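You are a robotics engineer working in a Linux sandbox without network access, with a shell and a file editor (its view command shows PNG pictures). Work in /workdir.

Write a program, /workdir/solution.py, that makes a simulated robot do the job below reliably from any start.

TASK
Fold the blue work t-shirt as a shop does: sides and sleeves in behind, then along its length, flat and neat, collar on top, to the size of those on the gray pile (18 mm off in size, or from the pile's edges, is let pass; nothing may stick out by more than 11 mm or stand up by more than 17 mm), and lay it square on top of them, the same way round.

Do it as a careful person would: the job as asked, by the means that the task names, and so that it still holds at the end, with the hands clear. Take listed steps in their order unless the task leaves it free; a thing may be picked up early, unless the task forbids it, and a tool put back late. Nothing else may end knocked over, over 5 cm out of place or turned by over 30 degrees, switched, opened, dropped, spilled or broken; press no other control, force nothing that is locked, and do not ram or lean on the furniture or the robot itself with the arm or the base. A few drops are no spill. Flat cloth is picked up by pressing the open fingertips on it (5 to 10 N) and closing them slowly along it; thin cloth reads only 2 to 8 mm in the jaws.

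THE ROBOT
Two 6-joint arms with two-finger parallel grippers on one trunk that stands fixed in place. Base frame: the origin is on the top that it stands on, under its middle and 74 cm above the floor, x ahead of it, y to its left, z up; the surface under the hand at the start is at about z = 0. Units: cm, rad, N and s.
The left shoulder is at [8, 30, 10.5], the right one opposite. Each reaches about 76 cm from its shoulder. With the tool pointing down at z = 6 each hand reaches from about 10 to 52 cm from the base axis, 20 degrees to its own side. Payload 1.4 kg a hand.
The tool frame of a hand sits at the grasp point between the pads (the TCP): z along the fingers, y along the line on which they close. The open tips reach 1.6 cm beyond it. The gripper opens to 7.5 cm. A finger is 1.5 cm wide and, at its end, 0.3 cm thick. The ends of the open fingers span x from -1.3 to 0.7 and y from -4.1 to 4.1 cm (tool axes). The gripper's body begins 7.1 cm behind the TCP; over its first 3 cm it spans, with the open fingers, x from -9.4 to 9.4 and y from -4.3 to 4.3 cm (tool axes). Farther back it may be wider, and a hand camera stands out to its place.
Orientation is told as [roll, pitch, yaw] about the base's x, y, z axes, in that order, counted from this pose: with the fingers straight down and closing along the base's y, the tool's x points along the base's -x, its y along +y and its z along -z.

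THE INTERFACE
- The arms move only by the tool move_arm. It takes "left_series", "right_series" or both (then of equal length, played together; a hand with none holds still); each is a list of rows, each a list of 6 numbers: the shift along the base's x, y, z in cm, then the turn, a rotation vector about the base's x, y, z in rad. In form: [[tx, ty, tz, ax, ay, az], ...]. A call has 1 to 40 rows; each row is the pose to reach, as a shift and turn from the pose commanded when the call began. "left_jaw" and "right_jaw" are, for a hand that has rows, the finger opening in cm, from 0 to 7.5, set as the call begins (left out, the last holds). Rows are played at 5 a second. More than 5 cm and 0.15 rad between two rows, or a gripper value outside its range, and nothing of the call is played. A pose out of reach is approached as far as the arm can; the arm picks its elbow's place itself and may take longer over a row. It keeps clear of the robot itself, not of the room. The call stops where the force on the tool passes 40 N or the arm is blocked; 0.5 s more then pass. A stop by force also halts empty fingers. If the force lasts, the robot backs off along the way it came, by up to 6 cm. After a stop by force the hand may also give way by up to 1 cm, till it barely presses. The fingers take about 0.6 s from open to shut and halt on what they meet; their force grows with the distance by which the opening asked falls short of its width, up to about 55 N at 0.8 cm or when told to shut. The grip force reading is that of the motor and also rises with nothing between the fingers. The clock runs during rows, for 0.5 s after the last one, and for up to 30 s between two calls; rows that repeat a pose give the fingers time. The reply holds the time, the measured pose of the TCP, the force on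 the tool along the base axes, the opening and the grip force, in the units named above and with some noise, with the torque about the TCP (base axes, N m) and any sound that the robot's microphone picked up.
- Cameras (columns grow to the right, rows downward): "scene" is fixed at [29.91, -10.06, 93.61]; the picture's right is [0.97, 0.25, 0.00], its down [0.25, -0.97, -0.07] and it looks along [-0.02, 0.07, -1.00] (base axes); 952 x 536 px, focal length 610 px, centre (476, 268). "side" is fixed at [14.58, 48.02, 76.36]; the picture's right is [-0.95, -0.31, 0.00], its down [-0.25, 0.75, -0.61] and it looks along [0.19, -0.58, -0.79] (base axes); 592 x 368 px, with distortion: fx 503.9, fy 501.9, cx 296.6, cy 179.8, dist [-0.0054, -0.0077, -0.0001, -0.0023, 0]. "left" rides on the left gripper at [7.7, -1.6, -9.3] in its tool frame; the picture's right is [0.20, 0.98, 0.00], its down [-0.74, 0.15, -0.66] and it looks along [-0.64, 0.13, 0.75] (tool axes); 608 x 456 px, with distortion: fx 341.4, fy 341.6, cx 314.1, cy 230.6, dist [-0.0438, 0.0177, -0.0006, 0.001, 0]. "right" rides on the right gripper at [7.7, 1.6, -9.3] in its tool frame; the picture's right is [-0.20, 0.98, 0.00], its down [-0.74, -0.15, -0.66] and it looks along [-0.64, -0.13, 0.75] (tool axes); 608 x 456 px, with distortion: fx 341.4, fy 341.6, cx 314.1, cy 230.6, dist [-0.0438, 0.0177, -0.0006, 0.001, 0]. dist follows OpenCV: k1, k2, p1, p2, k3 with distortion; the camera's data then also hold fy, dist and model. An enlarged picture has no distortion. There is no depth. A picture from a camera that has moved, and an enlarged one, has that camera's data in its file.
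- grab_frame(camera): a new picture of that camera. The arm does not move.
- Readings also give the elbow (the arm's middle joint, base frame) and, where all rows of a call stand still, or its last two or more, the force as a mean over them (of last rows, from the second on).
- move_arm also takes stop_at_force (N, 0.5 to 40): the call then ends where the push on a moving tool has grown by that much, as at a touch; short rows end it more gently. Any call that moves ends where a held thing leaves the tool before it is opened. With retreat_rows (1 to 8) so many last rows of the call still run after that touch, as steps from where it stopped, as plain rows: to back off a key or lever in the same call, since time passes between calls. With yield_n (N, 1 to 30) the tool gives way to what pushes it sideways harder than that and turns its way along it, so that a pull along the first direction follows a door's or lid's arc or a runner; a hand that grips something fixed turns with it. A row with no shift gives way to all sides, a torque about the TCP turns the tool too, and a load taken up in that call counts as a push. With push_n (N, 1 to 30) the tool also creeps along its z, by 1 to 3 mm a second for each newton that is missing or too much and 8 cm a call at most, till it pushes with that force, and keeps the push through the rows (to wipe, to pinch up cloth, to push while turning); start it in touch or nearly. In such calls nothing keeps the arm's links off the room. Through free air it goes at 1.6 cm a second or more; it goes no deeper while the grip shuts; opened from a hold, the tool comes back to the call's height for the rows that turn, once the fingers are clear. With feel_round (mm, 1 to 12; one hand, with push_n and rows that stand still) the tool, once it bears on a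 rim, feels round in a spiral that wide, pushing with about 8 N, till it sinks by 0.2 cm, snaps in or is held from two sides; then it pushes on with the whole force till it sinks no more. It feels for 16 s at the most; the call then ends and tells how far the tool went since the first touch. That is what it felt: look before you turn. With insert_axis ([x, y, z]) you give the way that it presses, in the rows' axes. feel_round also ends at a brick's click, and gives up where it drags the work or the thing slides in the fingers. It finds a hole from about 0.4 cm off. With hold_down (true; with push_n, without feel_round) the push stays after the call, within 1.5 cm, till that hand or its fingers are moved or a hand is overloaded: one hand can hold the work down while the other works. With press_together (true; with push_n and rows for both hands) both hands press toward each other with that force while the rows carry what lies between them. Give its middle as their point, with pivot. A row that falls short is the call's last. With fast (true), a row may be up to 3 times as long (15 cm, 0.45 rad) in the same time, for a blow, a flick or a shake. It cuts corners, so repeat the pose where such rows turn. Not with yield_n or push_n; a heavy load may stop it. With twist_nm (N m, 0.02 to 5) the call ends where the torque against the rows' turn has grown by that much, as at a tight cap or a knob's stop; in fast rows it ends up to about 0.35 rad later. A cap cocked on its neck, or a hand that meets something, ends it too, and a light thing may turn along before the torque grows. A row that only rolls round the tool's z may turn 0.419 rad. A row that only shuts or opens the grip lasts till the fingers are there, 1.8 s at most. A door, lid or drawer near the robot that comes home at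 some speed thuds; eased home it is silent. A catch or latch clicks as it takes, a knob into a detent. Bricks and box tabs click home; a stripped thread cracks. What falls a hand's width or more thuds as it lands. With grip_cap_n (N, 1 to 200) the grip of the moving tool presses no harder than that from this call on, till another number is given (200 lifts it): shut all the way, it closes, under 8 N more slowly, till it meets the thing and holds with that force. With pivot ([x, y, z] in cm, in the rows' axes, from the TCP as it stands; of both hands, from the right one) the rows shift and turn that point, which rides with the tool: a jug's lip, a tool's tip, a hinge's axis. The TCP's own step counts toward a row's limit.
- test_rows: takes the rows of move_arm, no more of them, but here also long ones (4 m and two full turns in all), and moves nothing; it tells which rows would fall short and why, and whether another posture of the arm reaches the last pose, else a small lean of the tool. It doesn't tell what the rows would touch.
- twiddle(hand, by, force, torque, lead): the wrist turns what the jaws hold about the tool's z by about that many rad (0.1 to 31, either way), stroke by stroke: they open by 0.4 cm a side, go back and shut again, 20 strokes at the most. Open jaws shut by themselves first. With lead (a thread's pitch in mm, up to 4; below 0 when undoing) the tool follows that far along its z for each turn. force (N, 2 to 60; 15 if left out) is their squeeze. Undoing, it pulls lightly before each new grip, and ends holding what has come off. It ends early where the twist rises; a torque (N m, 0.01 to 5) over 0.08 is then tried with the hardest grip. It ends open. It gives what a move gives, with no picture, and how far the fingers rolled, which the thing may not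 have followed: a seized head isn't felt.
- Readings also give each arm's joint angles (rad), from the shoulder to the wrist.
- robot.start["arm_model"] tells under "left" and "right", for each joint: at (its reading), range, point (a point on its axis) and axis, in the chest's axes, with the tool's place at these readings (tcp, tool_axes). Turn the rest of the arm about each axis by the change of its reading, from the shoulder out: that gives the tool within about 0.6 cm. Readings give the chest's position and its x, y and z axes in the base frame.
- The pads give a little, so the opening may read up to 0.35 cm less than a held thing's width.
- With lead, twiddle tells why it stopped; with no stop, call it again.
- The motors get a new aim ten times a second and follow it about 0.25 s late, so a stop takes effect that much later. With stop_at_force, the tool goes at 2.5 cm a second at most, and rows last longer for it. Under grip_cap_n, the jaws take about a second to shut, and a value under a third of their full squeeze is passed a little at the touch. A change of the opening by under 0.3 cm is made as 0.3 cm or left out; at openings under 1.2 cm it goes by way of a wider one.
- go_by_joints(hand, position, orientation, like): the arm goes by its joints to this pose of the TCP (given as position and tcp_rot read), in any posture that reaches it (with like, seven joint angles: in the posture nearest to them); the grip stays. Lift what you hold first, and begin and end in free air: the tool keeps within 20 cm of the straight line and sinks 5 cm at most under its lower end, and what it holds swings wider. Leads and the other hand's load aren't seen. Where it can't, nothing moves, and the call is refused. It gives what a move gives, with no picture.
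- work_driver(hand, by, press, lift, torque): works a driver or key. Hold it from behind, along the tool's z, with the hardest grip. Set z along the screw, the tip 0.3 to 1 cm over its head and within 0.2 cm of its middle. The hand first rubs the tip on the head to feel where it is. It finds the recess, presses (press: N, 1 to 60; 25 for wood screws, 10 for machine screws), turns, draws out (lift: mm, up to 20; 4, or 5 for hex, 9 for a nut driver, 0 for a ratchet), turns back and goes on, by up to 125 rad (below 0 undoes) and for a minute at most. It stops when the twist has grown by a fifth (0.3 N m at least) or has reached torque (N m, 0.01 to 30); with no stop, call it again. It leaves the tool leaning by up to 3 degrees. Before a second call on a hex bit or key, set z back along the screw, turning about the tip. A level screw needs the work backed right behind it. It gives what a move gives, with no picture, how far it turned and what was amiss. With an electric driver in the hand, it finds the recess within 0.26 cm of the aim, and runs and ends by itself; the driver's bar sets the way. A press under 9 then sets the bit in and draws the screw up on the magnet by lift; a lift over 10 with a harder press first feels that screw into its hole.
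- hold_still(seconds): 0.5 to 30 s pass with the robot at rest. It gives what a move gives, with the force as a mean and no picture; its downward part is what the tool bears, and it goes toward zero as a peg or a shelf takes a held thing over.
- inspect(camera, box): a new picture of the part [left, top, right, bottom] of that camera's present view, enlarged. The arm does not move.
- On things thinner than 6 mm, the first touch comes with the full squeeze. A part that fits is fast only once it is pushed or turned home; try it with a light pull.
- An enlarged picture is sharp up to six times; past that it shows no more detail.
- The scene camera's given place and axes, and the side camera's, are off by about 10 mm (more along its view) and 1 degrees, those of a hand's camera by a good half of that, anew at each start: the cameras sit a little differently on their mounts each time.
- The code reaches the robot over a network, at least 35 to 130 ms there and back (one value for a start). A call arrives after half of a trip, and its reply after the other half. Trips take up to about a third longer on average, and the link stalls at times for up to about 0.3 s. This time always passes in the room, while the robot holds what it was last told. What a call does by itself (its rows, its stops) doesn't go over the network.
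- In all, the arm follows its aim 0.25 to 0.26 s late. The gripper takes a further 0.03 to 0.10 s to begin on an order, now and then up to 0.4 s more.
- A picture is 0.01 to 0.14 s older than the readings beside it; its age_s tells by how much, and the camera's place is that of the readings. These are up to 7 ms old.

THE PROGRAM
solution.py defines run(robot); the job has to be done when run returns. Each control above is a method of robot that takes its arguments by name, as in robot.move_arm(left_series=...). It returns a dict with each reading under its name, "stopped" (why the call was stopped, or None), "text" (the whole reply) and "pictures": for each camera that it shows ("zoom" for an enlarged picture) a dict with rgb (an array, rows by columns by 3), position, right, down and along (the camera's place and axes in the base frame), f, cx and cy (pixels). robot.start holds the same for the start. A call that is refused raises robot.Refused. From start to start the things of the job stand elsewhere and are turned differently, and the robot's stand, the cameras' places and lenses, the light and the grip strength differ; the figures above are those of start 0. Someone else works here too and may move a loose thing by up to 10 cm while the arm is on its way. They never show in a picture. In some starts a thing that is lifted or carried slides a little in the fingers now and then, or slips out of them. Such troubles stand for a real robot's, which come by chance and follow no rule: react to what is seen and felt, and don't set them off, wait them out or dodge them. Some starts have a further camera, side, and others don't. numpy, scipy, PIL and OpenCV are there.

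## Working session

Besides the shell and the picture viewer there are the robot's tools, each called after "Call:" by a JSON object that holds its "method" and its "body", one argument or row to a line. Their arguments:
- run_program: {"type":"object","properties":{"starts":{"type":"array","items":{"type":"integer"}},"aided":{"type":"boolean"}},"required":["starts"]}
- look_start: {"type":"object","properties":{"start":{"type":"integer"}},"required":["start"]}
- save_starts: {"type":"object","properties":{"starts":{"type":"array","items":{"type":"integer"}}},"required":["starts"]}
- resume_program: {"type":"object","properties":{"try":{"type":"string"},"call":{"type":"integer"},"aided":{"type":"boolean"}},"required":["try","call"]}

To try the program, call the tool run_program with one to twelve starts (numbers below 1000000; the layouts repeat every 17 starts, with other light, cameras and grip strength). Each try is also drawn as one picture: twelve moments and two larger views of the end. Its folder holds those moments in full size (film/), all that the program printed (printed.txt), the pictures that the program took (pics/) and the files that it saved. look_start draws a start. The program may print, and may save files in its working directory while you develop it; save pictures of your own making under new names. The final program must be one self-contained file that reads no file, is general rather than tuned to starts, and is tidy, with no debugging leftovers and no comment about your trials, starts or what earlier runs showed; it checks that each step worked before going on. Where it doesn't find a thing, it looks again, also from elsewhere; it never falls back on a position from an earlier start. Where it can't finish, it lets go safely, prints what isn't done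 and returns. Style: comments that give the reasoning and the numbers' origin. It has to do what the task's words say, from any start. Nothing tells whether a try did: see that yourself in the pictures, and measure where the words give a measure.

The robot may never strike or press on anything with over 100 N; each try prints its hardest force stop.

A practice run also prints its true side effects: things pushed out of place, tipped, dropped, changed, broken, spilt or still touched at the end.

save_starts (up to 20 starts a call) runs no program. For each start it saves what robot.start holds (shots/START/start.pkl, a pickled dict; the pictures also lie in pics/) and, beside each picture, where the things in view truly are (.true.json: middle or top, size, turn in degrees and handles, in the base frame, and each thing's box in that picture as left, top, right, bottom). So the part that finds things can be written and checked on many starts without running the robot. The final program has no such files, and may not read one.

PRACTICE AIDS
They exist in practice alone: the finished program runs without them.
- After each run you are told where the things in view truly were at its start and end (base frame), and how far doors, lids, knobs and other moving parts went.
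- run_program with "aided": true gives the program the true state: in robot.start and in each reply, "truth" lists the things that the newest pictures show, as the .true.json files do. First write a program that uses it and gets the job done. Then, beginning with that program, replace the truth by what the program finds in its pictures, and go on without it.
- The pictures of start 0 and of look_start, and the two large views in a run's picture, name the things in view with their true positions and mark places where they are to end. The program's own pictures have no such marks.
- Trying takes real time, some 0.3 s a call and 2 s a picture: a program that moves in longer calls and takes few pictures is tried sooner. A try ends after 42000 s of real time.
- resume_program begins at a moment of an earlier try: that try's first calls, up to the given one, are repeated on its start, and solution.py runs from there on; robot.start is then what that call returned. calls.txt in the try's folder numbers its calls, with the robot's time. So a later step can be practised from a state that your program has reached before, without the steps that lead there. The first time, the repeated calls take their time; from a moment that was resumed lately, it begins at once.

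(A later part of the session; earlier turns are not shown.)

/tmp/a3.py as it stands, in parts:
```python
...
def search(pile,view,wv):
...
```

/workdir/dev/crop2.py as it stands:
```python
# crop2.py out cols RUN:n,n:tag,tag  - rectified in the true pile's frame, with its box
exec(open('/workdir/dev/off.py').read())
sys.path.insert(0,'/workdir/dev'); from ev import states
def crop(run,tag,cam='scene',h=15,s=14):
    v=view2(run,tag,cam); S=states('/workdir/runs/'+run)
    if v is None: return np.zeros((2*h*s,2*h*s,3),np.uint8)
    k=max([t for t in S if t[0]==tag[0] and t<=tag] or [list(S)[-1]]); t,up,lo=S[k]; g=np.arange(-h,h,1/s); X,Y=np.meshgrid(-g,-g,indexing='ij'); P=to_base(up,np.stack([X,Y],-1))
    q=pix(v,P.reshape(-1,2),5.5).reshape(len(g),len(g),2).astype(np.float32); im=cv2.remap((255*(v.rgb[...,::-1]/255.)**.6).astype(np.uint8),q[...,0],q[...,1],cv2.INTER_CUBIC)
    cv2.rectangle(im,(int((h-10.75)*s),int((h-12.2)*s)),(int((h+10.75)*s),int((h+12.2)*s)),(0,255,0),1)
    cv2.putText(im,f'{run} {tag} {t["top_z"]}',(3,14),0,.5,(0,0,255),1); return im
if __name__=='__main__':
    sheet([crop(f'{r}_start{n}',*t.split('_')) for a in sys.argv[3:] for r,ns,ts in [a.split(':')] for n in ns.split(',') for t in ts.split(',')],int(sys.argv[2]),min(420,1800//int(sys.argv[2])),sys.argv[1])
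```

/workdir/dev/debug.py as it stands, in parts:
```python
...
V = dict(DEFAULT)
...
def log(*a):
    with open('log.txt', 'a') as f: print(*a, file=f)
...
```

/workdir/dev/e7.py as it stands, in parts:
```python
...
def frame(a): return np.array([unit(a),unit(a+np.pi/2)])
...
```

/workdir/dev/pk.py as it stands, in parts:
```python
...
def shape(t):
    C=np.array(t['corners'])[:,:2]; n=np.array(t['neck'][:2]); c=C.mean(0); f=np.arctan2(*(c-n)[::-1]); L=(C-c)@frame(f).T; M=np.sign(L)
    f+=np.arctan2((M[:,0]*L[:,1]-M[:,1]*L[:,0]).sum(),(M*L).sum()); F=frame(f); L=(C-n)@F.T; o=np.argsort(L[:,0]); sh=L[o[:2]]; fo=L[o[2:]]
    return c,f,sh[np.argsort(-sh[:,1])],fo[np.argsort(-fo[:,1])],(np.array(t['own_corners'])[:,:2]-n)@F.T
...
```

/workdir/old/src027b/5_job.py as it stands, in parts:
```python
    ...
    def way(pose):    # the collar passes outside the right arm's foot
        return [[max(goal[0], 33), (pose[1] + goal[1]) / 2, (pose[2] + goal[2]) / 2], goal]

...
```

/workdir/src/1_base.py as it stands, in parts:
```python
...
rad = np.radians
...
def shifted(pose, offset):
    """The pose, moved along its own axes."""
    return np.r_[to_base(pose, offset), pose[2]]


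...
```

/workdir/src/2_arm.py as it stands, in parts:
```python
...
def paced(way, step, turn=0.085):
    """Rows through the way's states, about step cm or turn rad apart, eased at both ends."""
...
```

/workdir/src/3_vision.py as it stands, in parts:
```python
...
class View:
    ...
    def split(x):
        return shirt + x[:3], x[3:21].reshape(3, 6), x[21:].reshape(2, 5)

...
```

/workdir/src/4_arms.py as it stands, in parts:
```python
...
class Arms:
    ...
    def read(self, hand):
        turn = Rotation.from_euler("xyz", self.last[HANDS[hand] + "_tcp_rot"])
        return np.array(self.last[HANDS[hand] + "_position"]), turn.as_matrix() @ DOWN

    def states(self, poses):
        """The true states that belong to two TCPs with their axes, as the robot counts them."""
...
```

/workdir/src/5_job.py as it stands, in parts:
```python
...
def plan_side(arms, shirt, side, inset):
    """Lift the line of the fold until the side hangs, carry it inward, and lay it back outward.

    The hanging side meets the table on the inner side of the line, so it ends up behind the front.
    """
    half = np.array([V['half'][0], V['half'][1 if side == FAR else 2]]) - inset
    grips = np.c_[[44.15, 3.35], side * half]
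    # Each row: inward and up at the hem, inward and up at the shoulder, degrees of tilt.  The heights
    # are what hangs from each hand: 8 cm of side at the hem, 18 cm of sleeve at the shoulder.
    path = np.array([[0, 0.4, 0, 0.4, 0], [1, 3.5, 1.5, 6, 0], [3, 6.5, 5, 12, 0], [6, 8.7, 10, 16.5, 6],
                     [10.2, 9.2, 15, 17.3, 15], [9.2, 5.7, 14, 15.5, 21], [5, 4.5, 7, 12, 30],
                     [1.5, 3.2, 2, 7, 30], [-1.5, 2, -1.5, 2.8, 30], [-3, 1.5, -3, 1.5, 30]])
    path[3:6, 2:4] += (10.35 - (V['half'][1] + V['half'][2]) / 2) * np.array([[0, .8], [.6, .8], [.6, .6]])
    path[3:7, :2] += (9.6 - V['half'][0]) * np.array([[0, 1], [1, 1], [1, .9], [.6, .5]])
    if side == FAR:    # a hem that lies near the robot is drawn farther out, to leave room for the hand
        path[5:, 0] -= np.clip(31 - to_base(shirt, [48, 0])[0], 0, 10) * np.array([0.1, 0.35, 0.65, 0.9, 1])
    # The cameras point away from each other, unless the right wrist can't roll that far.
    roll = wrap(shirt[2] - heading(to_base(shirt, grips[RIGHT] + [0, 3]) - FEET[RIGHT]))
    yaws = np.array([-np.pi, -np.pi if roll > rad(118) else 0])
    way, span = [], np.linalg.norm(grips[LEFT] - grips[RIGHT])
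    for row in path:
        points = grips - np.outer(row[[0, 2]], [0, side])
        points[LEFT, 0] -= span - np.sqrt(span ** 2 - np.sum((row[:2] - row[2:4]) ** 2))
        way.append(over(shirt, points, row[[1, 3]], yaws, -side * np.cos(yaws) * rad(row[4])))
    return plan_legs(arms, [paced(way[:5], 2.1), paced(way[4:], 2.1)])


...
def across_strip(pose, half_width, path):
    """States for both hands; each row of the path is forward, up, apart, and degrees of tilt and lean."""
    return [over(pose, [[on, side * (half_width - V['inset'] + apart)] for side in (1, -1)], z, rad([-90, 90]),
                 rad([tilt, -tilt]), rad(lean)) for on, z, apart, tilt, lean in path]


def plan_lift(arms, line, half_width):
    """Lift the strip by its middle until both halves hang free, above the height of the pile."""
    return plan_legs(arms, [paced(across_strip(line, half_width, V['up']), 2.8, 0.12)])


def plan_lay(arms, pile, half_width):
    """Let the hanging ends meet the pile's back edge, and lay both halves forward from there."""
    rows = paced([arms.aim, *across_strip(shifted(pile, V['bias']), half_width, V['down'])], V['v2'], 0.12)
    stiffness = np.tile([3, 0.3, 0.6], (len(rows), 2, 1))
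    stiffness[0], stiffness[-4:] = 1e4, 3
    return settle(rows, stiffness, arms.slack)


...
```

View /tmp/b.png

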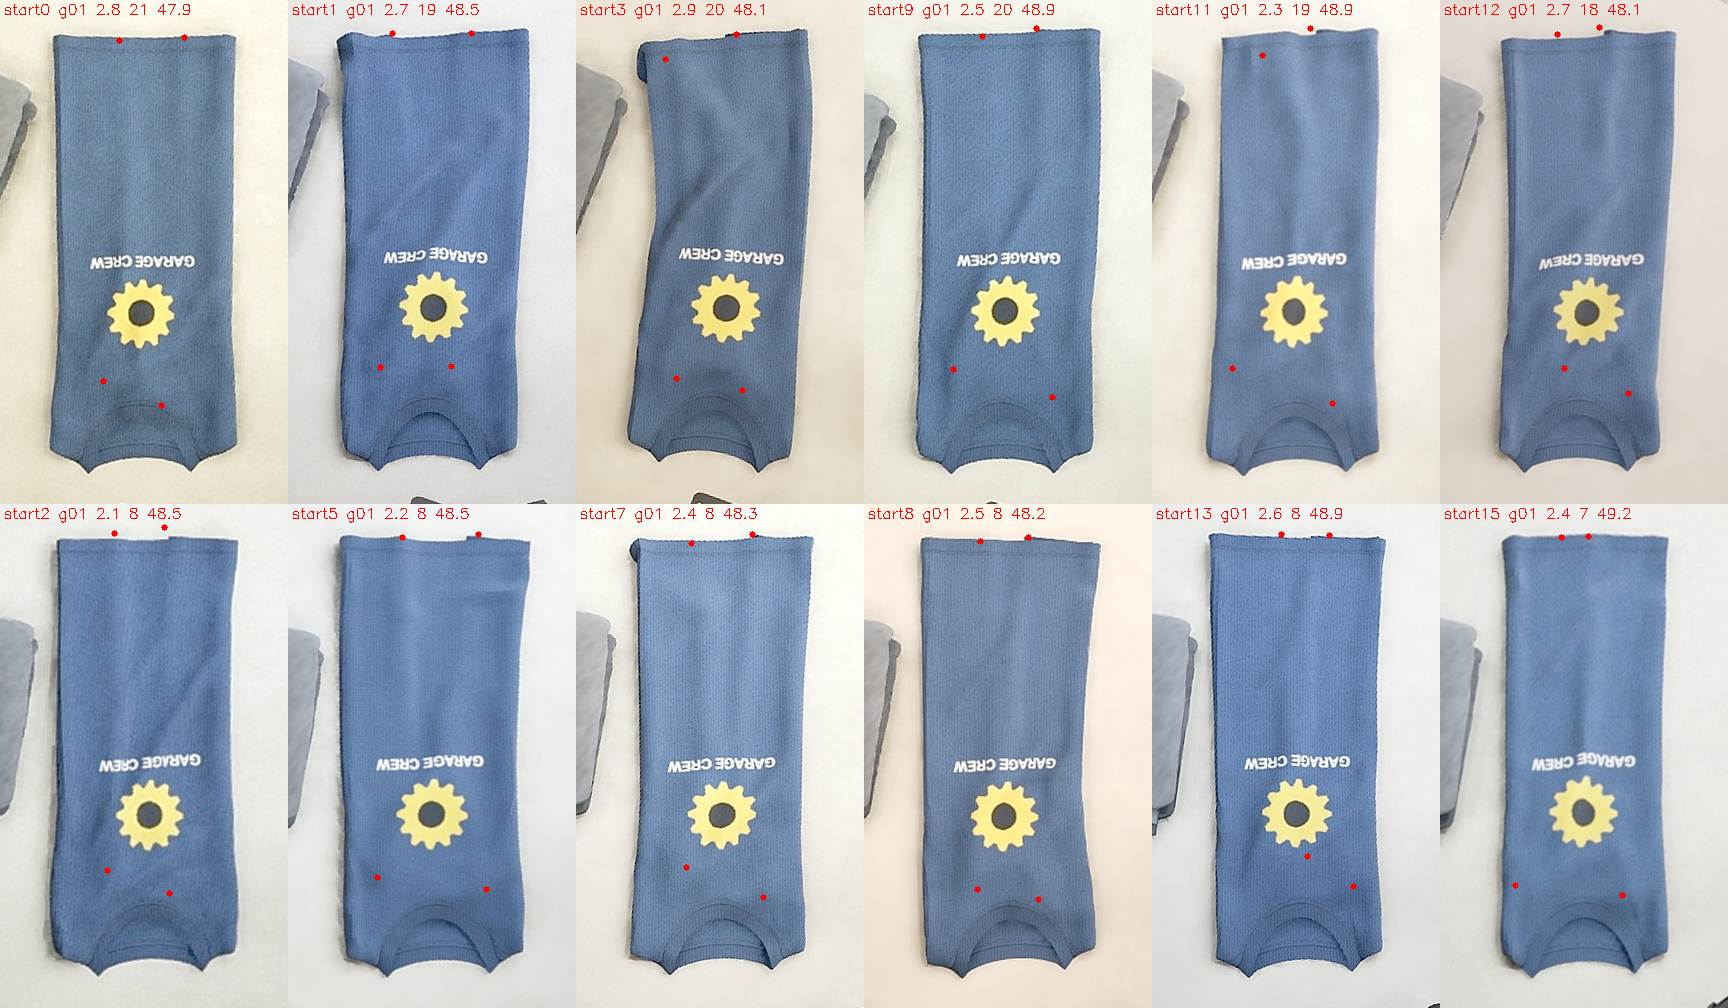

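View /tmp/a.png

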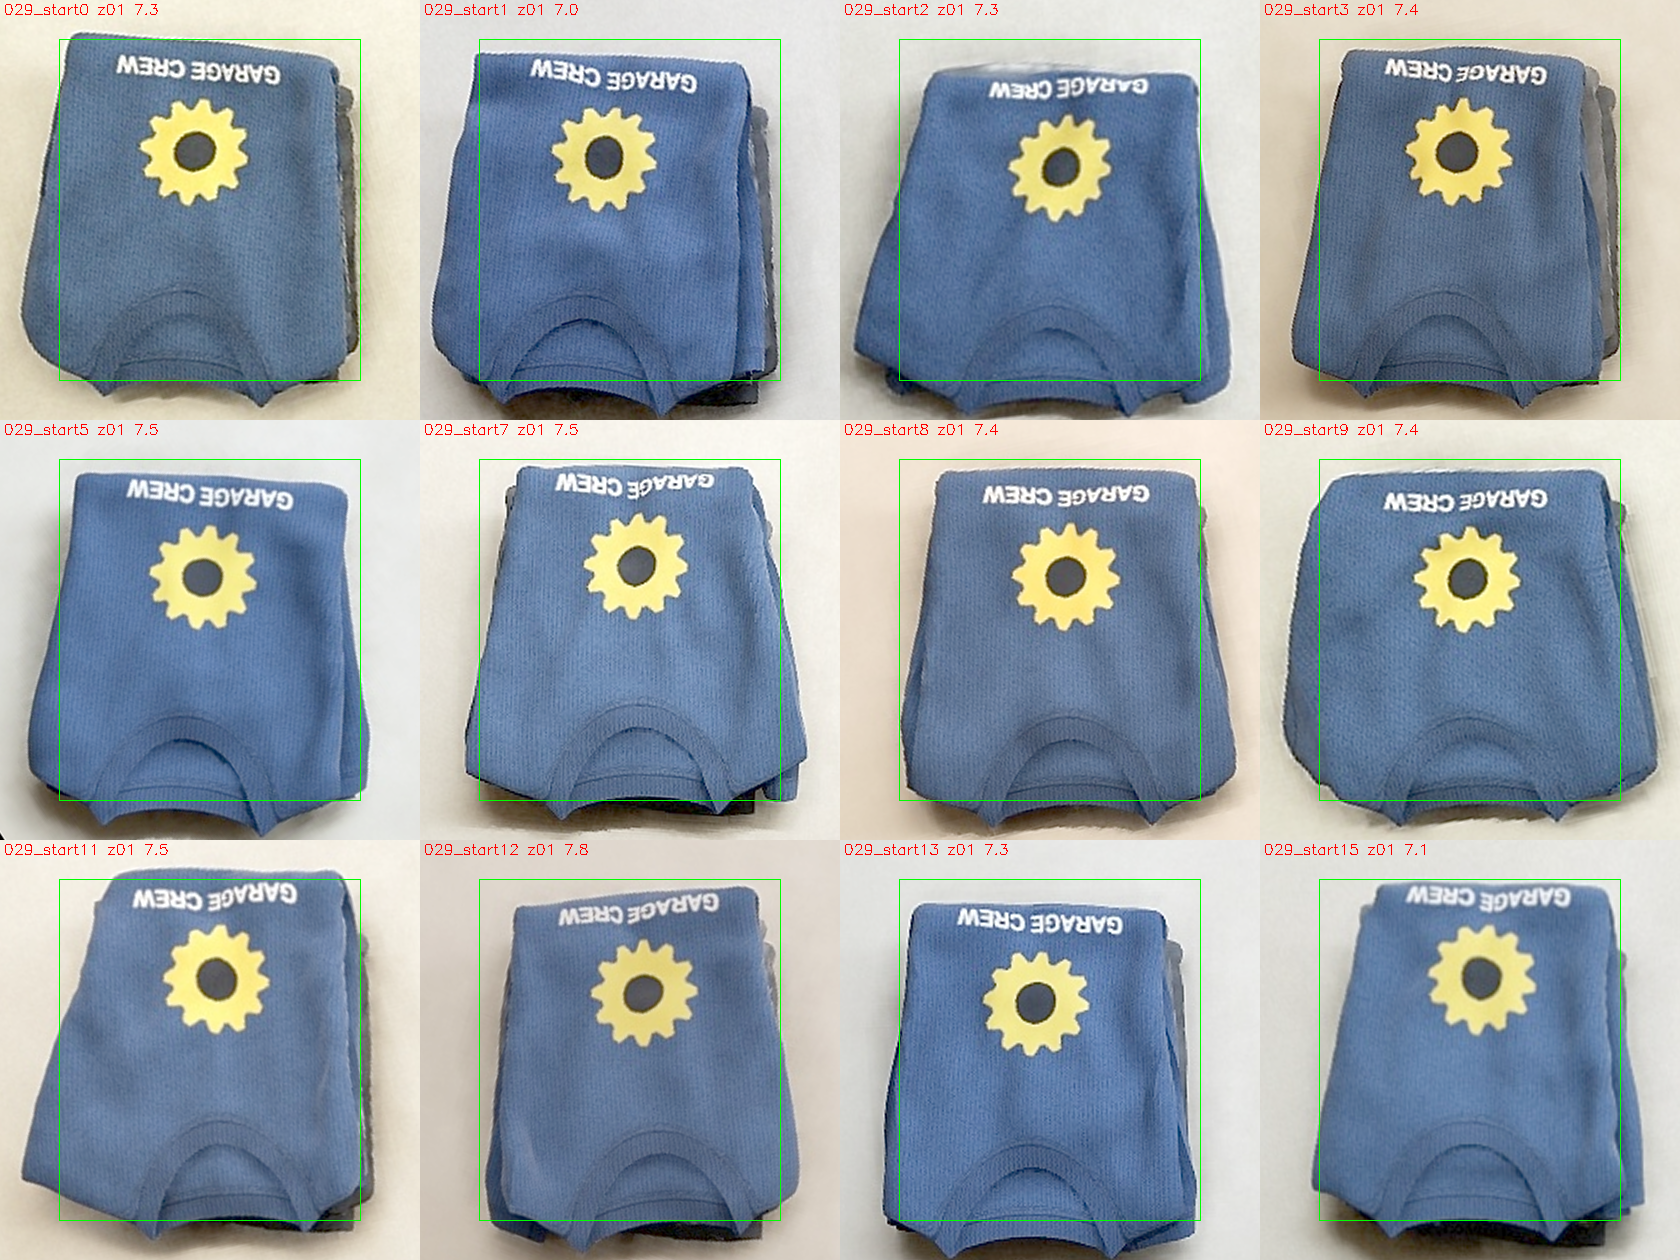

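```bash
cd /workdir; cp /tmp/mk.py dev/mk029.py; grep '!!' runs/029_start3/log.txt | cut -c1-200; python3 - <<'E'
p='src/5_job.py'; s=open(p).read()
s=s.replace("V['up']), 2.8, 0.12)","V['up']), V['v1'], 0.12)").replace("[paced(way[:5], 2.1), paced(way[4:], 2.1)]","[paced(way[:5], 2.1), paced(way[4:], V['vs'])]")
s=s.replace("across_strip(shifted(pile, V['bias']), half_width","across_strip(shifted(pile, V['bias'][:2]) + [0, 0, rad(V['bias'][2])], half_width")
open(p,'w').write(s)
E
cat > /tmp/mk.py <<'E'
import sys; sys.path.insert(0,'/workdir/dev'); from mk2 import mk
import numpy as np
def up(L=0): return [[0,.5,0,0,14],[-2,6,0,0,16+L/3],[-6,13,0,5,20+2*L/3],[-10,19,0,12,24+L],[-13,25,0,20,26+L],[-13.4,27.5,0,20,26+L]]
def down(d=0,L=0):
    z=.55*d
    return [[-16+d*.6,27.7+z/2,0,20,26+L],[-13.5+d,27+z,0,18,26+L],[-8.3+d,24.1+z/2,0,12,22+L],[-.3+d,15.6,0,5,18+L/2],[5.7+d/2,9.1,0,0,16],[7.7,7.1,.2,0,16],[9.7,6.3,.4,0,16]]
def pats(f): return [(10,4,0,8),(10,-4,0,8)]+[(x,y,0,f) for x,y in ((-1,4),(-1,-4))]
ONE=[(90,(36.2,-12.5,18),[[16.5,-5.5],[-14,5.5]],[-90,-60],[20,0])]
TWO=[(90,(36,-11,27),[[17,-5.5],[-14,5.5]],[-90,-60],[20,0]),(30,(37,-13.4,4),[[-10,5],[20,-4]],[-100,0],[35,20])]
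D=dict(half=(9.1,9.1,9.3),turn=TWO,sf=6,open=6,ph=-3,px=(37,38),inset=3.8,at=1.0,up=up(),down=down(),bias=(.4,-.1,1.2),v1=2.8,v2=1.6,vs=2.1,pats=pats(10))
g=[1,1,0,1,1,1,0,0,0,1,0]; PB=[np.roll(g,i) for i in range(11)]+[np.zeros(11,int)]
VAR={}
for n,r in zip([0,1,2,4,6,7,9,10,11,14,15,16],PB):
    L=12*int(r[6]); VAR[n]=dict(v2=.9 if r[0] else 1.6,v1=1.4 if r[1] else 2.8,inset=5 if r[2] else 3.8,down=down(-4 if r[3] else -1.5,L),turn=ONE if r[4] else TWO,half=(9.4 if r[5] else 8.7,9.1,9.3),up=up(L),vs=1.2 if r[7] else 2.1,code=''.join(map(str,r[:8])))
if __name__=='__main__':
    mk(D,VAR,{}); print({n:v['code'] for n,v in VAR.items()})
E
python3 /tmp/mk.py; (timeout 280 python3 dev/fake2.py 0 1 2 4 6 7 > /tmp/o1 2>&1 &  timeout 280 python3 dev/fake2.py 9 10 11 14 15 16 > /tmp/o2 2>&1; wait); cat /tmp/o1 /tmp/o2 | grep -v "one:" | cut -c1-100
cat > dev/fx.py <<'E'
# fx.py RUN : measures and factor effects
import sys,re,glob; sys.path.insert(0,'/workdir/dev'); from ev import *
R=[];C=[]
names='wsh wfold ysh yfold necky neckx foldx hemx hemdx hemw hemy slw slx top0 top | btop bslw'.split(); print('       ',' '.join('%5s'%n for n in names if n!='|'),' judge')
for run in [r for a in sys.argv[1:] for r in sorted(glob.glob(f'/workdir/runs/{a}_start*'),key=lambda r:int(r.split('start')[1]))]:
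    S=states(run); txt=open(run+'/log.txt').read(); code=re.search(r"'code': '(\w*)'",txt); code=code[1] if code else ''
    if 'e01' not in S: print(run,'none'); continue
    tag=max(t for t in S if t[0]=='e'); t,up,lo=S[tag]; F=frame(up[2]); f=lambda p:(np.array(p)[...,:2]-up[:2])@F.T
    c=f(t['corners']); c=c[np.lexsort((-np.sign(c[:,1]),np.sign(c[:,0])))]; o=f(t['own_corners']); n=f(t['neck'])
    b=S['b03'][0]; bo=np.array(b['own_corners'])[:,:2]; ax=np.array(b['centre'][:2])-b['neck'][:2]; ax/=np.linalg.norm(ax); bs=(bo[3]-bo[2])@[-ax[1],ax[0]]
    r=[c[0,1]-c[1,1],c[2,1]-c[3,1],c[:2,1].mean(),c[2:,1].mean(),n[1],n[0],c[2:,0].mean(),o[:2,0].mean(),o[1,0]-o[0,0],o[1,1]-o[0,1],o[:2,1].mean(),o[3,1]-o[2,1],o[2:,0].mean(),S['e01'][0]['top_z'],t['top_z'],b['top_z'],bs]
    j=re.search(r'JUDGE (.*)',txt); R.append(r); C.append(code); print('%3s    '%run.split('start')[1],' '.join('%5.1f'%x for x in r),np.array(j[1].strip('[]').split(),float) if j else '',code,txt.count('!!') or '')
R=np.array(R); print('mean   ',' '.join('%5.1f'%x for x in R.mean(0))); print('sd     ',' '.join('%5.1f'%x for x in R.std(0)))
if len(set(C))>1:
    X=np.array([[int(k) for k in c] for c in C],float); B=np.linalg.lstsq(np.c_[X,np.ones(len(X))],R,rcond=None)[0]
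    for i in range(X.shape[1]): print('f%d     '%i,' '.join('%5.1f'%x for x in B[i]))
E
python3 dev/fx.py 029
```

```text
[37] b travel<observe<fold_side n=21 t=75.1 real=781 !! margin -0.03 at 15:4
[0, 1, 2, 4, 6, 7, 9, 10, 11, 14, 15, 16] []
{0: '11011100', 1: '01101110', 2: '10110111', 4: '01011011', 6: '00101101', 7: '00010110', 9: '10001011', 10: '11000101', 11: '11100010', 14: '01110001', 15: '10111000', 16: '00000000'}
0 t 150 cpu 6.7 BESIDE [38.   13.66 -0.05] [-0.12 -0.68 -0.25] strip [ 36.07 -12.56   0.31] AGAIN [-
1 t 143 cpu 6.6 BESIDE [38.   13.65 -0.05] [-0.27 -0.74  1.01] strip [ 36.04 -12.61   0.32] AGAIN [ 
2 t 169 cpu 6.4 BESIDE [38.    8.96 -0.05] [-0.28 -0.59  0.46] strip [ 36.96 -13.45   0.07] AGAIN [-
4 t 148 cpu 6.4 BESIDE [38.   13.63 -0.05] [-0.22 -0.71 -0.22] strip [ 36.05 -12.59   0.31] AGAIN [0
6 t 148 cpu 6.1 BESIDE [37.   13.16 -0.05] [ 0.03 -0.79  0.32] strip [ 36.05 -12.68   0.31] AGAIN [ 
7 t 158 cpu 6.4 BESIDE [38.    9.01 -0.05] [-0.27 -0.76  0.96] strip [ 36.98 -13.41   0.07] AGAIN [0
9 t 152 cpu 7.1 BESIDE [37.   13.25 -0.05] [-0.03 -0.63 -0.15] strip [ 36.15 -12.6    0.31] AGAIN [-
10 t 170 cpu 6.5 BESIDE [37.    8.98 -0.05] [ 0.09 -0.71 -0.89] strip [ 36.97 -13.4    0.07] AGAIN [
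11 t 165 cpu 6.5 BESIDE [38.    9.01 -0.05] [-0.19 -0.72 -0.  ] strip [ 37.01 -13.42   0.07] AGAIN [
14 t 163 cpu 6.6 BESIDE [38.    8.97 -0.05] [-0.12 -0.68 -0.55] strip [ 36.93 -13.44   0.07] AGAIN [
15 t 150 cpu 6.5 BESIDE [38.   13.67 -0.05] [-0.23 -0.73  0.02] strip [ 36.05 -12.54   0.31] AGAIN [
16 t 158 cpu 6.5 BESIDE [38.    9.05 -0.05] [-0.29 -0.75  1.3 ] strip [ 36.94 -13.43   0.07] AGAIN [
          wsh wfold   ysh yfold necky neckx foldx  hemx hemdx  hemw  hemy   slw   slx  top0   top  btop  bslw  judge
  0      22.1  19.4   1.3  -0.3   1.5 -12.1  11.2 -10.9   1.9  13.7   2.7   1.9  -5.6   7.9   7.3   3.0   6.4 [ 0.8 -0.4  0.9  1.4] 11011100 
  1      22.2  18.8   0.9   0.4   2.8 -12.0  11.1 -11.9  -0.2  13.1   2.8   3.9  -4.4   7.7   7.0   2.9   8.0 [ 0.8 -0.1 -0.2  2.2] 01101110 
  2      24.6  18.2  -0.0  -0.3   0.7 -12.7  10.2 -12.9   0.4  20.6   1.2  -0.7  -7.3   7.8   7.3   2.5   6.8 [ 1.0  1.8 -1.2  3.3] 10110111 
  3      21.2  16.2   1.1   0.1   1.6 -12.3  10.9 -12.2   1.2  10.3   1.1   8.6  -5.9   8.3   7.4   2.2 -20.4 [ 1.2 -1.0 -0.5  1.1] 01011011 1
  5      23.2  19.3   0.8  -0.2   1.5 -12.9  10.0 -12.7   0.1  13.1   0.4   3.0  -5.9   7.7   7.5   2.2  12.0 [ 1.2  1.1 -0.7  1.6] 00101101 
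  7      23.6  16.5  -0.1  -0.1  -0.6 -11.7  11.0 -11.8   0.5  18.3  -1.2   4.5  -6.8   8.1   7.5   2.4   9.3 [ 0.3  2.0 -0.1  0.9] 00010110 
  8      23.0  18.2  -0.5  -0.6  -0.8 -12.7  10.6 -12.4   0.2  17.7   0.1   6.3  -6.5   7.5   7.4   2.9   6.9 [ 1.2  1.8 -0.6  0.2] 10001011 
  9      26.5  18.8   1.0   0.2  -0.1 -12.7  10.8 -11.1   1.8  20.8   0.4  -6.9  -9.0   7.6   7.4   2.4  10.9 [ 1.1  2.8 -0.4  2.0] 11000101 
 11      24.0  16.8   2.1  -0.8  -0.8 -11.9  11.7 -10.2   1.4  16.2   2.5   4.3  -7.1   8.1   7.5   2.5  11.6 [ 0.8 -0.2  0.7  2.4] 11100010 
 12      21.1  17.4  -0.3   0.2  -1.2 -11.9  10.3 -12.5  -1.1  12.9   1.8   7.4  -7.2   8.0   7.8   3.3   7.2 [ 0.6  0.7 -0.0  0.4] 01110001 
 13      21.9  18.2   0.1  -0.0   1.0 -12.7  10.2 -13.2   0.9  13.5  -0.0   3.6  -4.4   7.7   7.3   2.7   5.0 [ 1.3  0.4 -0.9  0.4] 10111000 
 15      24.3  16.6   0.2  -0.6   0.5 -11.9  11.1 -12.2  -0.2  10.0  -0.9   7.3  -7.0   7.7   7.1   2.5  12.0 [ 0.5  1.2 -0.2  0.9] 00000000 
mean     23.1  17.9   0.5  -0.2   0.5 -12.3  10.8 -12.0   0.6  15.0   0.9   3.6  -6.4   7.8   7.4   2.6   6.3
sd        1.5   1.1   0.7   0.4   1.2   0.4   0.5   0.9   0.8   3.5   1.3   4.0   1.2   0.2   0.2   0.3   8.4
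f0        1.1   0.9   0.2  -0.3  -0.5  -0.3   0.0   0.5   1.1   4.1   0.5  -4.4  -0.4  -0.1  -0.0   0.1   3.2
f1       -0.6   0.0   0.9   0.3   0.2   0.3   0.5   1.1   0.5  -1.0   2.0  -0.8  -0.2   0.2   0.1   0.2  -4.7
f2       -0.6   0.5   0.1   0.1   0.3  -0.1  -0.3  -0.5  -0.6  -0.2   1.1  -0.0   0.7  -0.0   0.1   0.1   4.2
f3       -1.5  -0.4  -0.4   0.2  -0.0   0.1  -0.2  -0.5   0.1  -0.3   0.0   1.3   0.4   0.3   0.1   0.1  -7.8
f4       -1.7   1.0   0.1   0.1   1.5  -0.3  -0.2  -0.5   0.2  -2.9   0.5   1.9   2.0  -0.1  -0.1   0.1  -6.6
f5        1.1   1.3   0.2   0.2   0.9  -0.1  -0.1   0.2   0.4   3.2   0.3  -5.3  -0.2  -0.1  -0.1  -0.1   5.2
f6       -0.1  -0.8   0.1  -0.1  -0.0   0.2   0.3   0.2   0.0   2.0   0.4   1.8   0.2   0.2  -0.0  -0.1  -5.2
f7        0.3   0.3  -0.4   0.1  -0.4  -0.5  -0.6  -0.6  -0.3   1.7  -0.2  -1.3  -1.1  -0.1   0.2  -0.1  -4.8
```

Call:
{"method": "run_program", "body": {
  "starts": [0,1,2,4,6,7,9,10,11,14,15,16],
  "aided": true
}}

```text
start 0: the program ran to its end; ended at 168 s after 101 calls; force stops 0; side effects: tee pile was pushed out of place; picture: runs/030_start0/film.png
truly, at the start (base frame, cm): blue work t-shirt middle [35.4, -9.2, 0.2], its own corners (two of the hem, then the upper outer ends) [[45.9, 20.8, 0.2], [10.8, 10.8, 0.3], [12.5, -28.9, 0.3], [65.3, -13.8, 0.3]], the middle of its top edge [41.6, -30.7, 0.2], 100% lying open; folded gray t-shirt middle [43.9, 37.5, 3.1], turned 80.0 degrees; folded gray t-shirt middle [43.0, 37.9, 1.0], turned 78.0 degrees; white wash tub middle [7.0, -56.0, 3.5], turned 90.0 degrees
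truly, at the end (base frame, cm): blue work t-shirt middle [38.9, 15.2, 5.2], its own corners (two of the hem, then the upper outer ends) [[26.8, 11.6, 4.7], [28.6, 22.2, 4.8], [31.0, 14.4, 4.7], [34.6, 19.3, 4.9]], the middle of its top edge [26.8, 15.6, 4.3], 29% lying open; white wash tub middle [7.0, -56.0, 3.5], turned 90.0 degrees
Not done: folding the shirt along its length, laying it square on the pile (an edge of the shirt is 1.9 cm off the pile's).

start 1: the program ran to its end; ended at 159 s after 101 calls; force stops 0; side effects: tee pile was pushed out of place; picture: runs/030_start1/film.png
truly, at the start (base frame, cm): blue work t-shirt middle [33.9, -8.8, 0.2], its own corners (two of the hem, then the upper outer ends) [[42.9, 21.7, 0.2], [8.3, 10.0, 0.3], [11.9, -29.5, 0.3], [63.9, -12.0, 0.3]], the middle of its top edge [41.0, -30.0, 0.2], 100% lying open; folded gray t-shirt middle [43.7, 41.5, 3.1], turned 109.0 degrees; folded gray t-shirt middle [42.8, 40.2, 1.0], turned 106.0 degrees; white wash tub middle [7.0, -56.0, 3.5], turned 90.0 degrees
truly, at the end (base frame, cm): blue work t-shirt middle [39.3, 14.3, 5.4], its own corners (two of the hem, then the upper outer ends) [[26.1, 8.8, 5.0], [28.6, 22.0, 4.8], [34.8, 9.9, 5.5], [34.3, 13.7, 4.7]], the middle of its top edge [27.1, 16.1, 4.3], 27% lying open; white wash tub middle [7.0, -56.0, 3.5], turned 90.0 degrees
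Done: the folded shirt lies on the pile.

start 2: the program ran to its end; ended at 186 s after 110 calls; force stops 0; side effects: tee pile was pushed out of place; picture: runs/030_start2/film.png
truly, at the start (base frame, cm): blue work t-shirt middle [38.2, -10.4, 0.2], its own corners (two of the hem, then the upper outer ends) [[52.4, 18.0, 0.2], [16.4, 12.6, 0.3], [13.0, -27.0, 0.3], [67.2, -18.9, 0.3]], the middle of its top edge [41.5, -32.5, 0.2], 100% lying open; folded gray t-shirt middle [48.3, 37.5, 3.1], turned 97.0 degrees; folded gray t-shirt middle [47.1, 36.5, 1.0], turned 94.0 degrees; white wash tub middle [7.0, -56.0, 3.5], turned 90.0 degrees
truly, at the end (base frame, cm): blue work t-shirt middle [39.7, 12.0, 5.2], its own corners (two of the hem, then the upper outer ends) [[26.9, 7.9, 4.9], [28.2, 18.3, 5.1], [31.5, 11.5, 4.8], [36.9, 15.3, 5.1]], the middle of its top edge [28.2, 11.4, 6.1], 28% lying open; white wash tub middle [7.0, -56.0, 3.5], turned 90.0 degrees
Done: the folded shirt lies on the pile.

start 4: the program ran to its end; ended at 158 s after 101 calls; force stops 0; side effects: tee pile was pushed out of place; picture: runs/030_start4/film.png
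truly, at the start (base frame, cm): blue work t-shirt middle [36.7, -12.1, 0.2], its own corners (two of the hem, then the upper outer ends) [[48.0, 17.6, 0.2], [12.6, 8.6, 0.3], [13.3, -31.1, 0.3], [66.4, -17.6, 0.3]], the middle of its top edge [42.3, -33.8, 0.2], 100% lying open; folded gray t-shirt middle [45.8, 37.7, 3.1], turned 83.0 degrees; folded gray t-shirt middle [44.9, 38.1, 1.0], turned 80.0 degrees; white wash tub middle [7.0, -56.0, 3.5], turned 90.0 degrees
truly, at the end (base frame, cm): blue work t-shirt middle [39.4, 15.2, 5.1], its own corners (two of the hem, then the upper outer ends) [[28.2, 12.5, 4.7], [28.8, 24.5, 2.4], [31.7, 13.9, 4.8], [34.0, 18.2, 4.7]], the middle of its top edge [27.7, 16.6, 3.9], 28% lying open; white wash tub middle [7.0, -56.0, 3.5], turned 90.0 degrees
Not done: folding the shirt along its length, laying it square on the pile (an edge of the shirt is 2.3 cm off the pile's).

start 6: the program ran to its end; ended at 156 s after 101 calls; force stops 0; side effects: tee pile was pushed out of place; picture: runs/030_start6/film.png
truly, at the start (base frame, cm): blue work t-shirt middle [36.0, -31.0, 0.2], its own corners (two of the hem, then the upper outer ends) [[50.5, -2.8, 0.2], [14.4, -7.8, 0.3], [10.6, -47.3, 0.3], [64.9, -39.8, 0.3]], the middle of its top edge [39.1, -53.2, 0.2], 100% lying open; folded gray t-shirt middle [37.7, 22.2, 3.1], turned 69.0 degrees; folded gray t-shirt middle [36.7, 21.9, 1.0], turned 66.0 degrees
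truly, at the end (base frame, cm): blue work t-shirt middle [36.7, 14.7, 5.3], its own corners (two of the hem, then the upper outer ends) [[24.7, 5.4, 5.1], [26.5, 19.9, 4.9], [27.9, 12.7, 5.3], [32.1, 18.3, 5.3]], the middle of its top edge [24.8, 14.2, 4.1], 28% lying open; white wash tub middle [7.0, -76.0, 3.5], turned 90.0 degrees
Done: the folded shirt lies on the pile.

start 7: the program ran to its end; ended at 173 s after 110 calls; force stops 0; side effects: tee pile was pushed out of place; picture: runs/030_start7/film.png
truly, at the start (base frame, cm): blue work t-shirt middle [38.9, -11.7, 0.2], its own corners (two of the hem, then the upper outer ends) [[53.2, 16.7, 0.2], [17.1, 11.3, 0.3], [13.6, -28.2, 0.3], [67.9, -20.2, 0.3]], the middle of its top edge [42.2, -33.9, 0.2], 100% lying open; folded gray t-shirt middle [44.1, 41.0, 3.1], turned 109.0 degrees; folded gray t-shirt middle [43.2, 39.7, 1.0], turned 106.0 degrees; white wash tub middle [7.0, -56.0, 3.5], turned 90.0 degrees
truly, at the end (base frame, cm): blue work t-shirt middle [38.9, 10.0, 5.1], its own corners (two of the hem, then the upper outer ends) [[26.7, -1.1, 4.2], [27.5, 15.9, 5.0], [34.2, 5.8, 5.1], [34.6, 13.7, 4.6]], the middle of its top edge [27.1, 10.8, 4.6], 29% lying open; white wash tub middle [7.0, -56.0, 3.5], turned 90.0 degrees
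Not done: folding the shirt along its length, laying it square on the pile (an edge of the shirt is 2.1 cm off the pile's).

start 9: the program ran to its end; ended at 163 s after 101 calls; force stops 0; side effects: tee pile was pushed out of place; picture: runs/030_start9/film.png
truly, at the start (base frame, cm): blue work t-shirt middle [34.9, -9.5, 0.2], its own corners (two of the hem, then the upper outer ends) [[44.6, 20.8, 0.2], [9.7, 9.9, 0.3], [12.4, -29.7, 0.3], [64.8, -13.4, 0.3]], the middle of its top edge [41.5, -30.9, 0.2], 100% lying open; folded gray t-shirt middle [39.1, 40.1, 3.1], turned 84.0 degrees; folded gray t-shirt middle [38.1, 40.4, 1.0], turned 81.0 degrees; white wash tub middle [7.0, -56.0, 3.5], turned 90.0 degrees
truly, at the end (base frame, cm): blue work t-shirt middle [37.3, 14.4, 5.2], its own corners (two of the hem, then the upper outer ends) [[24.9, 10.8, 4.9], [27.2, 22.6, 4.8], [30.0, 11.9, 5.9], [32.4, 17.1, 4.6]], the middle of its top edge [25.3, 14.0, 4.6], 29% lying open; white wash tub middle [7.0, -56.0, 3.5], turned 90.0 degrees
Done: the folded shirt lies on the pile.

start 10: the program ran to its end; ended at 181 s after 110 calls; force stops 0; side effects: tee pile was pushed out of place; picture: runs/030_start10/film.png
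truly, at the start (base frame, cm): blue work t-shirt middle [37.6, -11.6, 0.2], its own corners (two of the hem, then the upper outer ends) [[50.2, 17.5, 0.2], [14.5, 10.2, 0.3], [13.3, -29.5, 0.3], [67.0, -18.5, 0.3]], the middle of its top edge [42.1, -33.5, 0.2], 100% lying open; folded gray t-shirt middle [36.2, 38.5, 3.1], turned 68.0 degrees; folded gray t-shirt middle [35.1, 38.1, 1.0], turned 65.0 degrees
truly, at the end (base frame, cm): blue work t-shirt middle [35.7, 10.4, 5.2], its own corners (two of the hem, then the upper outer ends) [[23.2, 3.8, 4.5], [25.0, 17.8, 5.1], [28.2, 9.6, 4.8], [29.6, 13.2, 5.6]], the middle of its top edge [24.0, 10.1, 4.5], 29% lying open; white wash tub middle [7.0, -61.0, 3.5], turned 90.0 degrees
Done: the folded shirt lies on the pile.

start 11: the program ran to its end; ended at 183 s after 110 calls; force stops 0; side effects: tee pile was pushed out of place; picture: runs/030_start11/film.png
truly, at the start (base frame, cm): blue work t-shirt middle [34.0, -11.0, 0.2], its own corners (two of the hem, then the upper outer ends) [[42.9, 19.5, 0.2], [8.4, 7.8, 0.3], [12.1, -31.8, 0.3], [64.0, -14.2, 0.3]], the middle of its top edge [41.2, -32.2, 0.2], 100% lying open; folded gray t-shirt middle [45.2, 38.1, 3.1], turned 90.0 degrees; folded gray t-shirt middle [44.3, 37.7, 1.0], turned 87.0 degrees; white wash tub middle [7.0, -56.0, 3.5], turned 90.0 degrees
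truly, at the end (base frame, cm): blue work t-shirt middle [38.5, 11.3, 5.4], its own corners (two of the hem, then the upper outer ends) [[27.2, 8.0, 4.9], [29.4, 15.8, 4.6], [28.2, 8.8, 5.6], [35.3, 16.0, 5.9]], the middle of its top edge [26.5, 11.7, 4.1], 27% lying open; white wash tub middle [7.0, -56.0, 3.5], turned 90.0 degrees
Done: the folded shirt lies on the pile.

start 14: the program ran to its end; ended at 180 s after 109 calls; force stops 0; side effects: tee pile was pushed out of place; picture: runs/030_start14/film.png
truly, at the start (base frame, cm): blue work t-shirt middle [34.1, -9.9, 0.2], its own corners (two of the hem, then the upper outer ends) [[43.1, 20.6, 0.2], [8.5, 8.9, 0.3], [12.1, -30.6, 0.3], [64.1, -13.1, 0.3]], the middle of its top edge [41.2, -31.1, 0.2], 100% lying open; folded gray t-shirt middle [46.9, 41.0, 3.1], turned 76.0 degrees; folded gray t-shirt middle [46.0, 41.2, 1.0], turned 74.0 degrees; white wash tub middle [7.0, -56.0, 3.5], turned 90.0 degrees
truly, at the end (base frame, cm): blue work t-shirt middle [38.8, 10.1, 5.3], its own corners (two of the hem, then the upper outer ends) [[26.7, 6.7, 5.3], [28.0, 15.5, 5.1], [32.1, 6.5, 5.6], [34.8, 15.0, 5.1]], the middle of its top edge [26.8, 9.8, 4.9], 27% lying open; white wash tub middle [7.0, -56.0, 3.5], turned 90.0 degrees
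Done: the folded shirt lies on the pile.

start 15: the program ran to its end; ended at 167 s after 101 calls; force stops 0; side effects: tee pile was pushed out of place; picture: runs/030_start15/film.png
truly, at the start (base frame, cm): blue work t-shirt middle [37.8, -10.6, 0.2], its own corners (two of the hem, then the upper outer ends) [[52.6, 17.5, 0.2], [16.4, 12.8, 0.3], [12.2, -26.7, 0.3], [66.7, -19.6, 0.3]], the middle of its top edge [40.7, -32.8, 0.2], 100% lying open; folded gray t-shirt middle [47.3, 43.0, 3.1], turned 85.0 degrees; folded gray t-shirt middle [46.4, 43.1, 1.0], turned 82.0 degrees; white wash tub middle [7.0, -56.0, 3.5], turned 90.0 degrees
truly, at the end (base frame, cm): blue work t-shirt middle [38.9, 14.6, 5.3], its own corners (two of the hem, then the upper outer ends) [[27.2, 11.4, 4.7], [28.6, 19.3, 5.0], [32.1, 9.2, 5.5], [35.6, 20.5, 5.1]], the middle of its top edge [26.8, 14.3, 4.4], 27% lying open; white wash tub middle [7.0, -56.0, 3.5], turned 90.0 degrees
Done: the folded shirt lies on the pile.

start 16: the program ran to its end; ended at 169 s after 109 calls; force stops 0; side effects: tee pile was pushed out of place; picture: runs/030_start16/film.png
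truly, at the start (base frame, cm): blue work t-shirt middle [37.5, -7.6, 0.2], its own corners (two of the hem, then the upper outer ends) [[52.5, 20.3, 0.2], [16.3, 16.0, 0.3], [11.8, -23.4, 0.3], [66.3, -16.9, 0.3]], the middle of its top edge [40.2, -29.8, 0.2], 100% lying open; folded gray t-shirt middle [42.9, 43.2, 3.1], turned 116.0 degrees; folded gray t-shirt middle [42.2, 42.4, 1.0], turned 113.0 degrees; white wash tub middle [7.0, -56.0, 3.5], turned 90.0 degrees
truly, at the end (base frame, cm): blue work t-shirt middle [38.0, 9.5, 5.3], its own corners (two of the hem, then the upper outer ends) [[25.3, 2.5, 4.6], [26.5, 15.5, 4.6], [31.5, 6.9, 5.4], [32.1, 13.8, 5.2]], the middle of its top edge [26.3, 10.6, 4.7], 28% lying open; white wash tub middle [7.0, -56.0, 3.5], turned 90.0 degrees
Done: the folded shirt lies on the pile.
```

```bash
cd /workdir; cp /tmp/mk.py dev/mk030.py; python3 dev/fx.py 030; timeout 200 python3 dev/crop2.py /tmp/a.png 4 030:0,1,2,4,6,7,9,10,11,14,15,16:z01
```

```text
          wsh wfold   ysh yfold necky neckx foldx  hemx hemdx  hemw  hemy   slw   slx  top0   top  btop  bslw  judge
  0      22.8  18.6   1.8   0.0   0.5 -12.5  10.8 -11.7   1.2  10.7   1.9   5.1  -6.6   7.8   7.3   2.5  11.2 [ 0.5 -1.0  0.6  1.9] 11011100 
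  1      19.6  19.2   0.6   2.1   1.2 -11.7  10.6 -11.4   0.4  13.4   0.5   3.7  -3.7   8.3   7.6   2.7   9.5 [ 0.8 -1.0  0.0  0.8] 01101110 
  2      23.0  17.9   0.8  -0.2  -0.9 -11.6  11.2 -12.3   0.8  10.5   0.8   4.1  -5.7   8.3   7.4   2.5   4.8 [ 0.4  0.4 -0.1  1.2] 10110111 
  4      24.5  17.6   1.2   0.5   1.1 -13.8   9.2 -13.2  -0.7  12.0   3.0   4.5  -8.6   7.8   7.5   2.9   7.0 [ 1.2 -0.1 -0.8  2.3] 01011011 
  6      22.0  17.7   0.4  -0.4  -0.7 -11.8  11.3 -11.0   1.5  14.5  -2.2   5.7  -6.6   8.2   7.3   2.6  11.9 [ 0.4  0.2  0.1  0.3] 00101101 
  7      22.5  17.7  -1.1  -0.7  -0.4 -12.1  10.9 -12.0   0.2  17.0  -3.8   7.9  -4.8   7.7   7.3   3.0   6.8 [ 0.8  2.1 -0.1 -0.5] 00010110 
  9      21.1  18.7  -0.0   0.0  -0.8 -11.2  11.9 -10.6   1.5  11.9   2.0   5.4  -5.3   7.8   7.3   2.9   6.7 [-0.1  0.4  0.9  0.8] 10001011 
 10      22.7  18.7  -0.2  -0.6  -1.4 -11.6  11.5 -11.5   1.3  14.1  -0.7   3.6  -6.7   7.4   7.2   2.4  10.6 [ 0.1  1.5  0.4  0.4] 11000101 
 11      21.1  16.1   0.8  -0.1  -0.6 -11.9  11.6 -10.1   1.5   8.0  -0.3   7.8  -6.7   9.1   7.4   2.4  11.3 [ 0.5 -0.9  0.6  0.4] 11100010 2
 14      21.5  17.2  -0.0  -0.3  -0.9 -11.9  11.3 -11.4   0.8   8.9   0.4   8.6  -5.3   7.8   7.1   2.7   8.0 [ 0.7  0.0  0.2 -0.2] 01110001 
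 15      20.1  17.1   1.1  -0.6   0.3 -10.8  12.5  -9.7   1.7   7.8   1.3  11.2  -3.7   8.0   7.3   2.9   5.4 [ 0.4 -0.2  1.1 -0.3] 10111000 
 16      23.1  17.5  -0.1  -0.3   0.4 -11.2  11.8 -11.6   0.5  13.0  -1.2   6.9  -5.7   8.0   7.4   2.8   6.9 [-0.4  1.1  0.2  0.7] 00000000 
mean     22.0  17.8   0.4  -0.0  -0.2 -11.8  11.2 -11.4   0.9  11.8   0.1   6.2  -5.8   8.0   7.3   2.7   8.3
sd        1.3   0.8   0.7   0.7   0.8   0.7   0.8   0.9   0.7   2.7   1.8   2.2   1.3   0.4   0.1   0.2   2.4
f0       -0.4   0.0   0.5  -0.4  -0.6   0.5   0.8   0.8   0.9  -2.7   1.4  -0.0  -0.0   0.1  -0.1  -0.2  -0.0
f1        0.1   0.1   0.5   0.6   0.3  -0.8  -0.7  -0.4  -0.3  -1.3   1.4  -1.3  -1.0   0.0   0.0  -0.2   2.5
f2       -1.6  -0.6   0.4   0.3  -0.2   0.5   0.4   0.8   0.4  -2.6  -0.1   1.3   1.0   0.5   0.0  -0.1   0.3
f3        0.8  -0.3   0.4  -0.3   0.3  -0.5  -0.4  -0.7  -0.5  -1.4   0.9   1.4   0.0  -0.2  -0.1   0.1  -2.3
f4       -0.7   0.6   0.8   0.6   0.9  -0.3  -0.3   0.2   0.1  -0.2   1.9  -0.6   0.0  -0.1   0.1   0.1   0.5
f5        0.2   0.9  -0.1   0.2  -0.2  -0.1  -0.4  -0.5   0.0   3.1  -1.5  -2.4   0.2  -0.1   0.0  -0.1   1.6
f6       -0.1   0.1  -0.1   0.6   0.2  -0.4  -0.6  -0.5  -0.6   0.6   0.5  -1.3  -0.0   0.3   0.2   0.1  -1.3
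f7        0.9   0.3  -0.2  -0.2  -0.8  -0.2  -0.3  -0.6  -0.0   0.3   0.8  -1.8  -1.2  -0.3  -0.1  -0.1  -0.4
```

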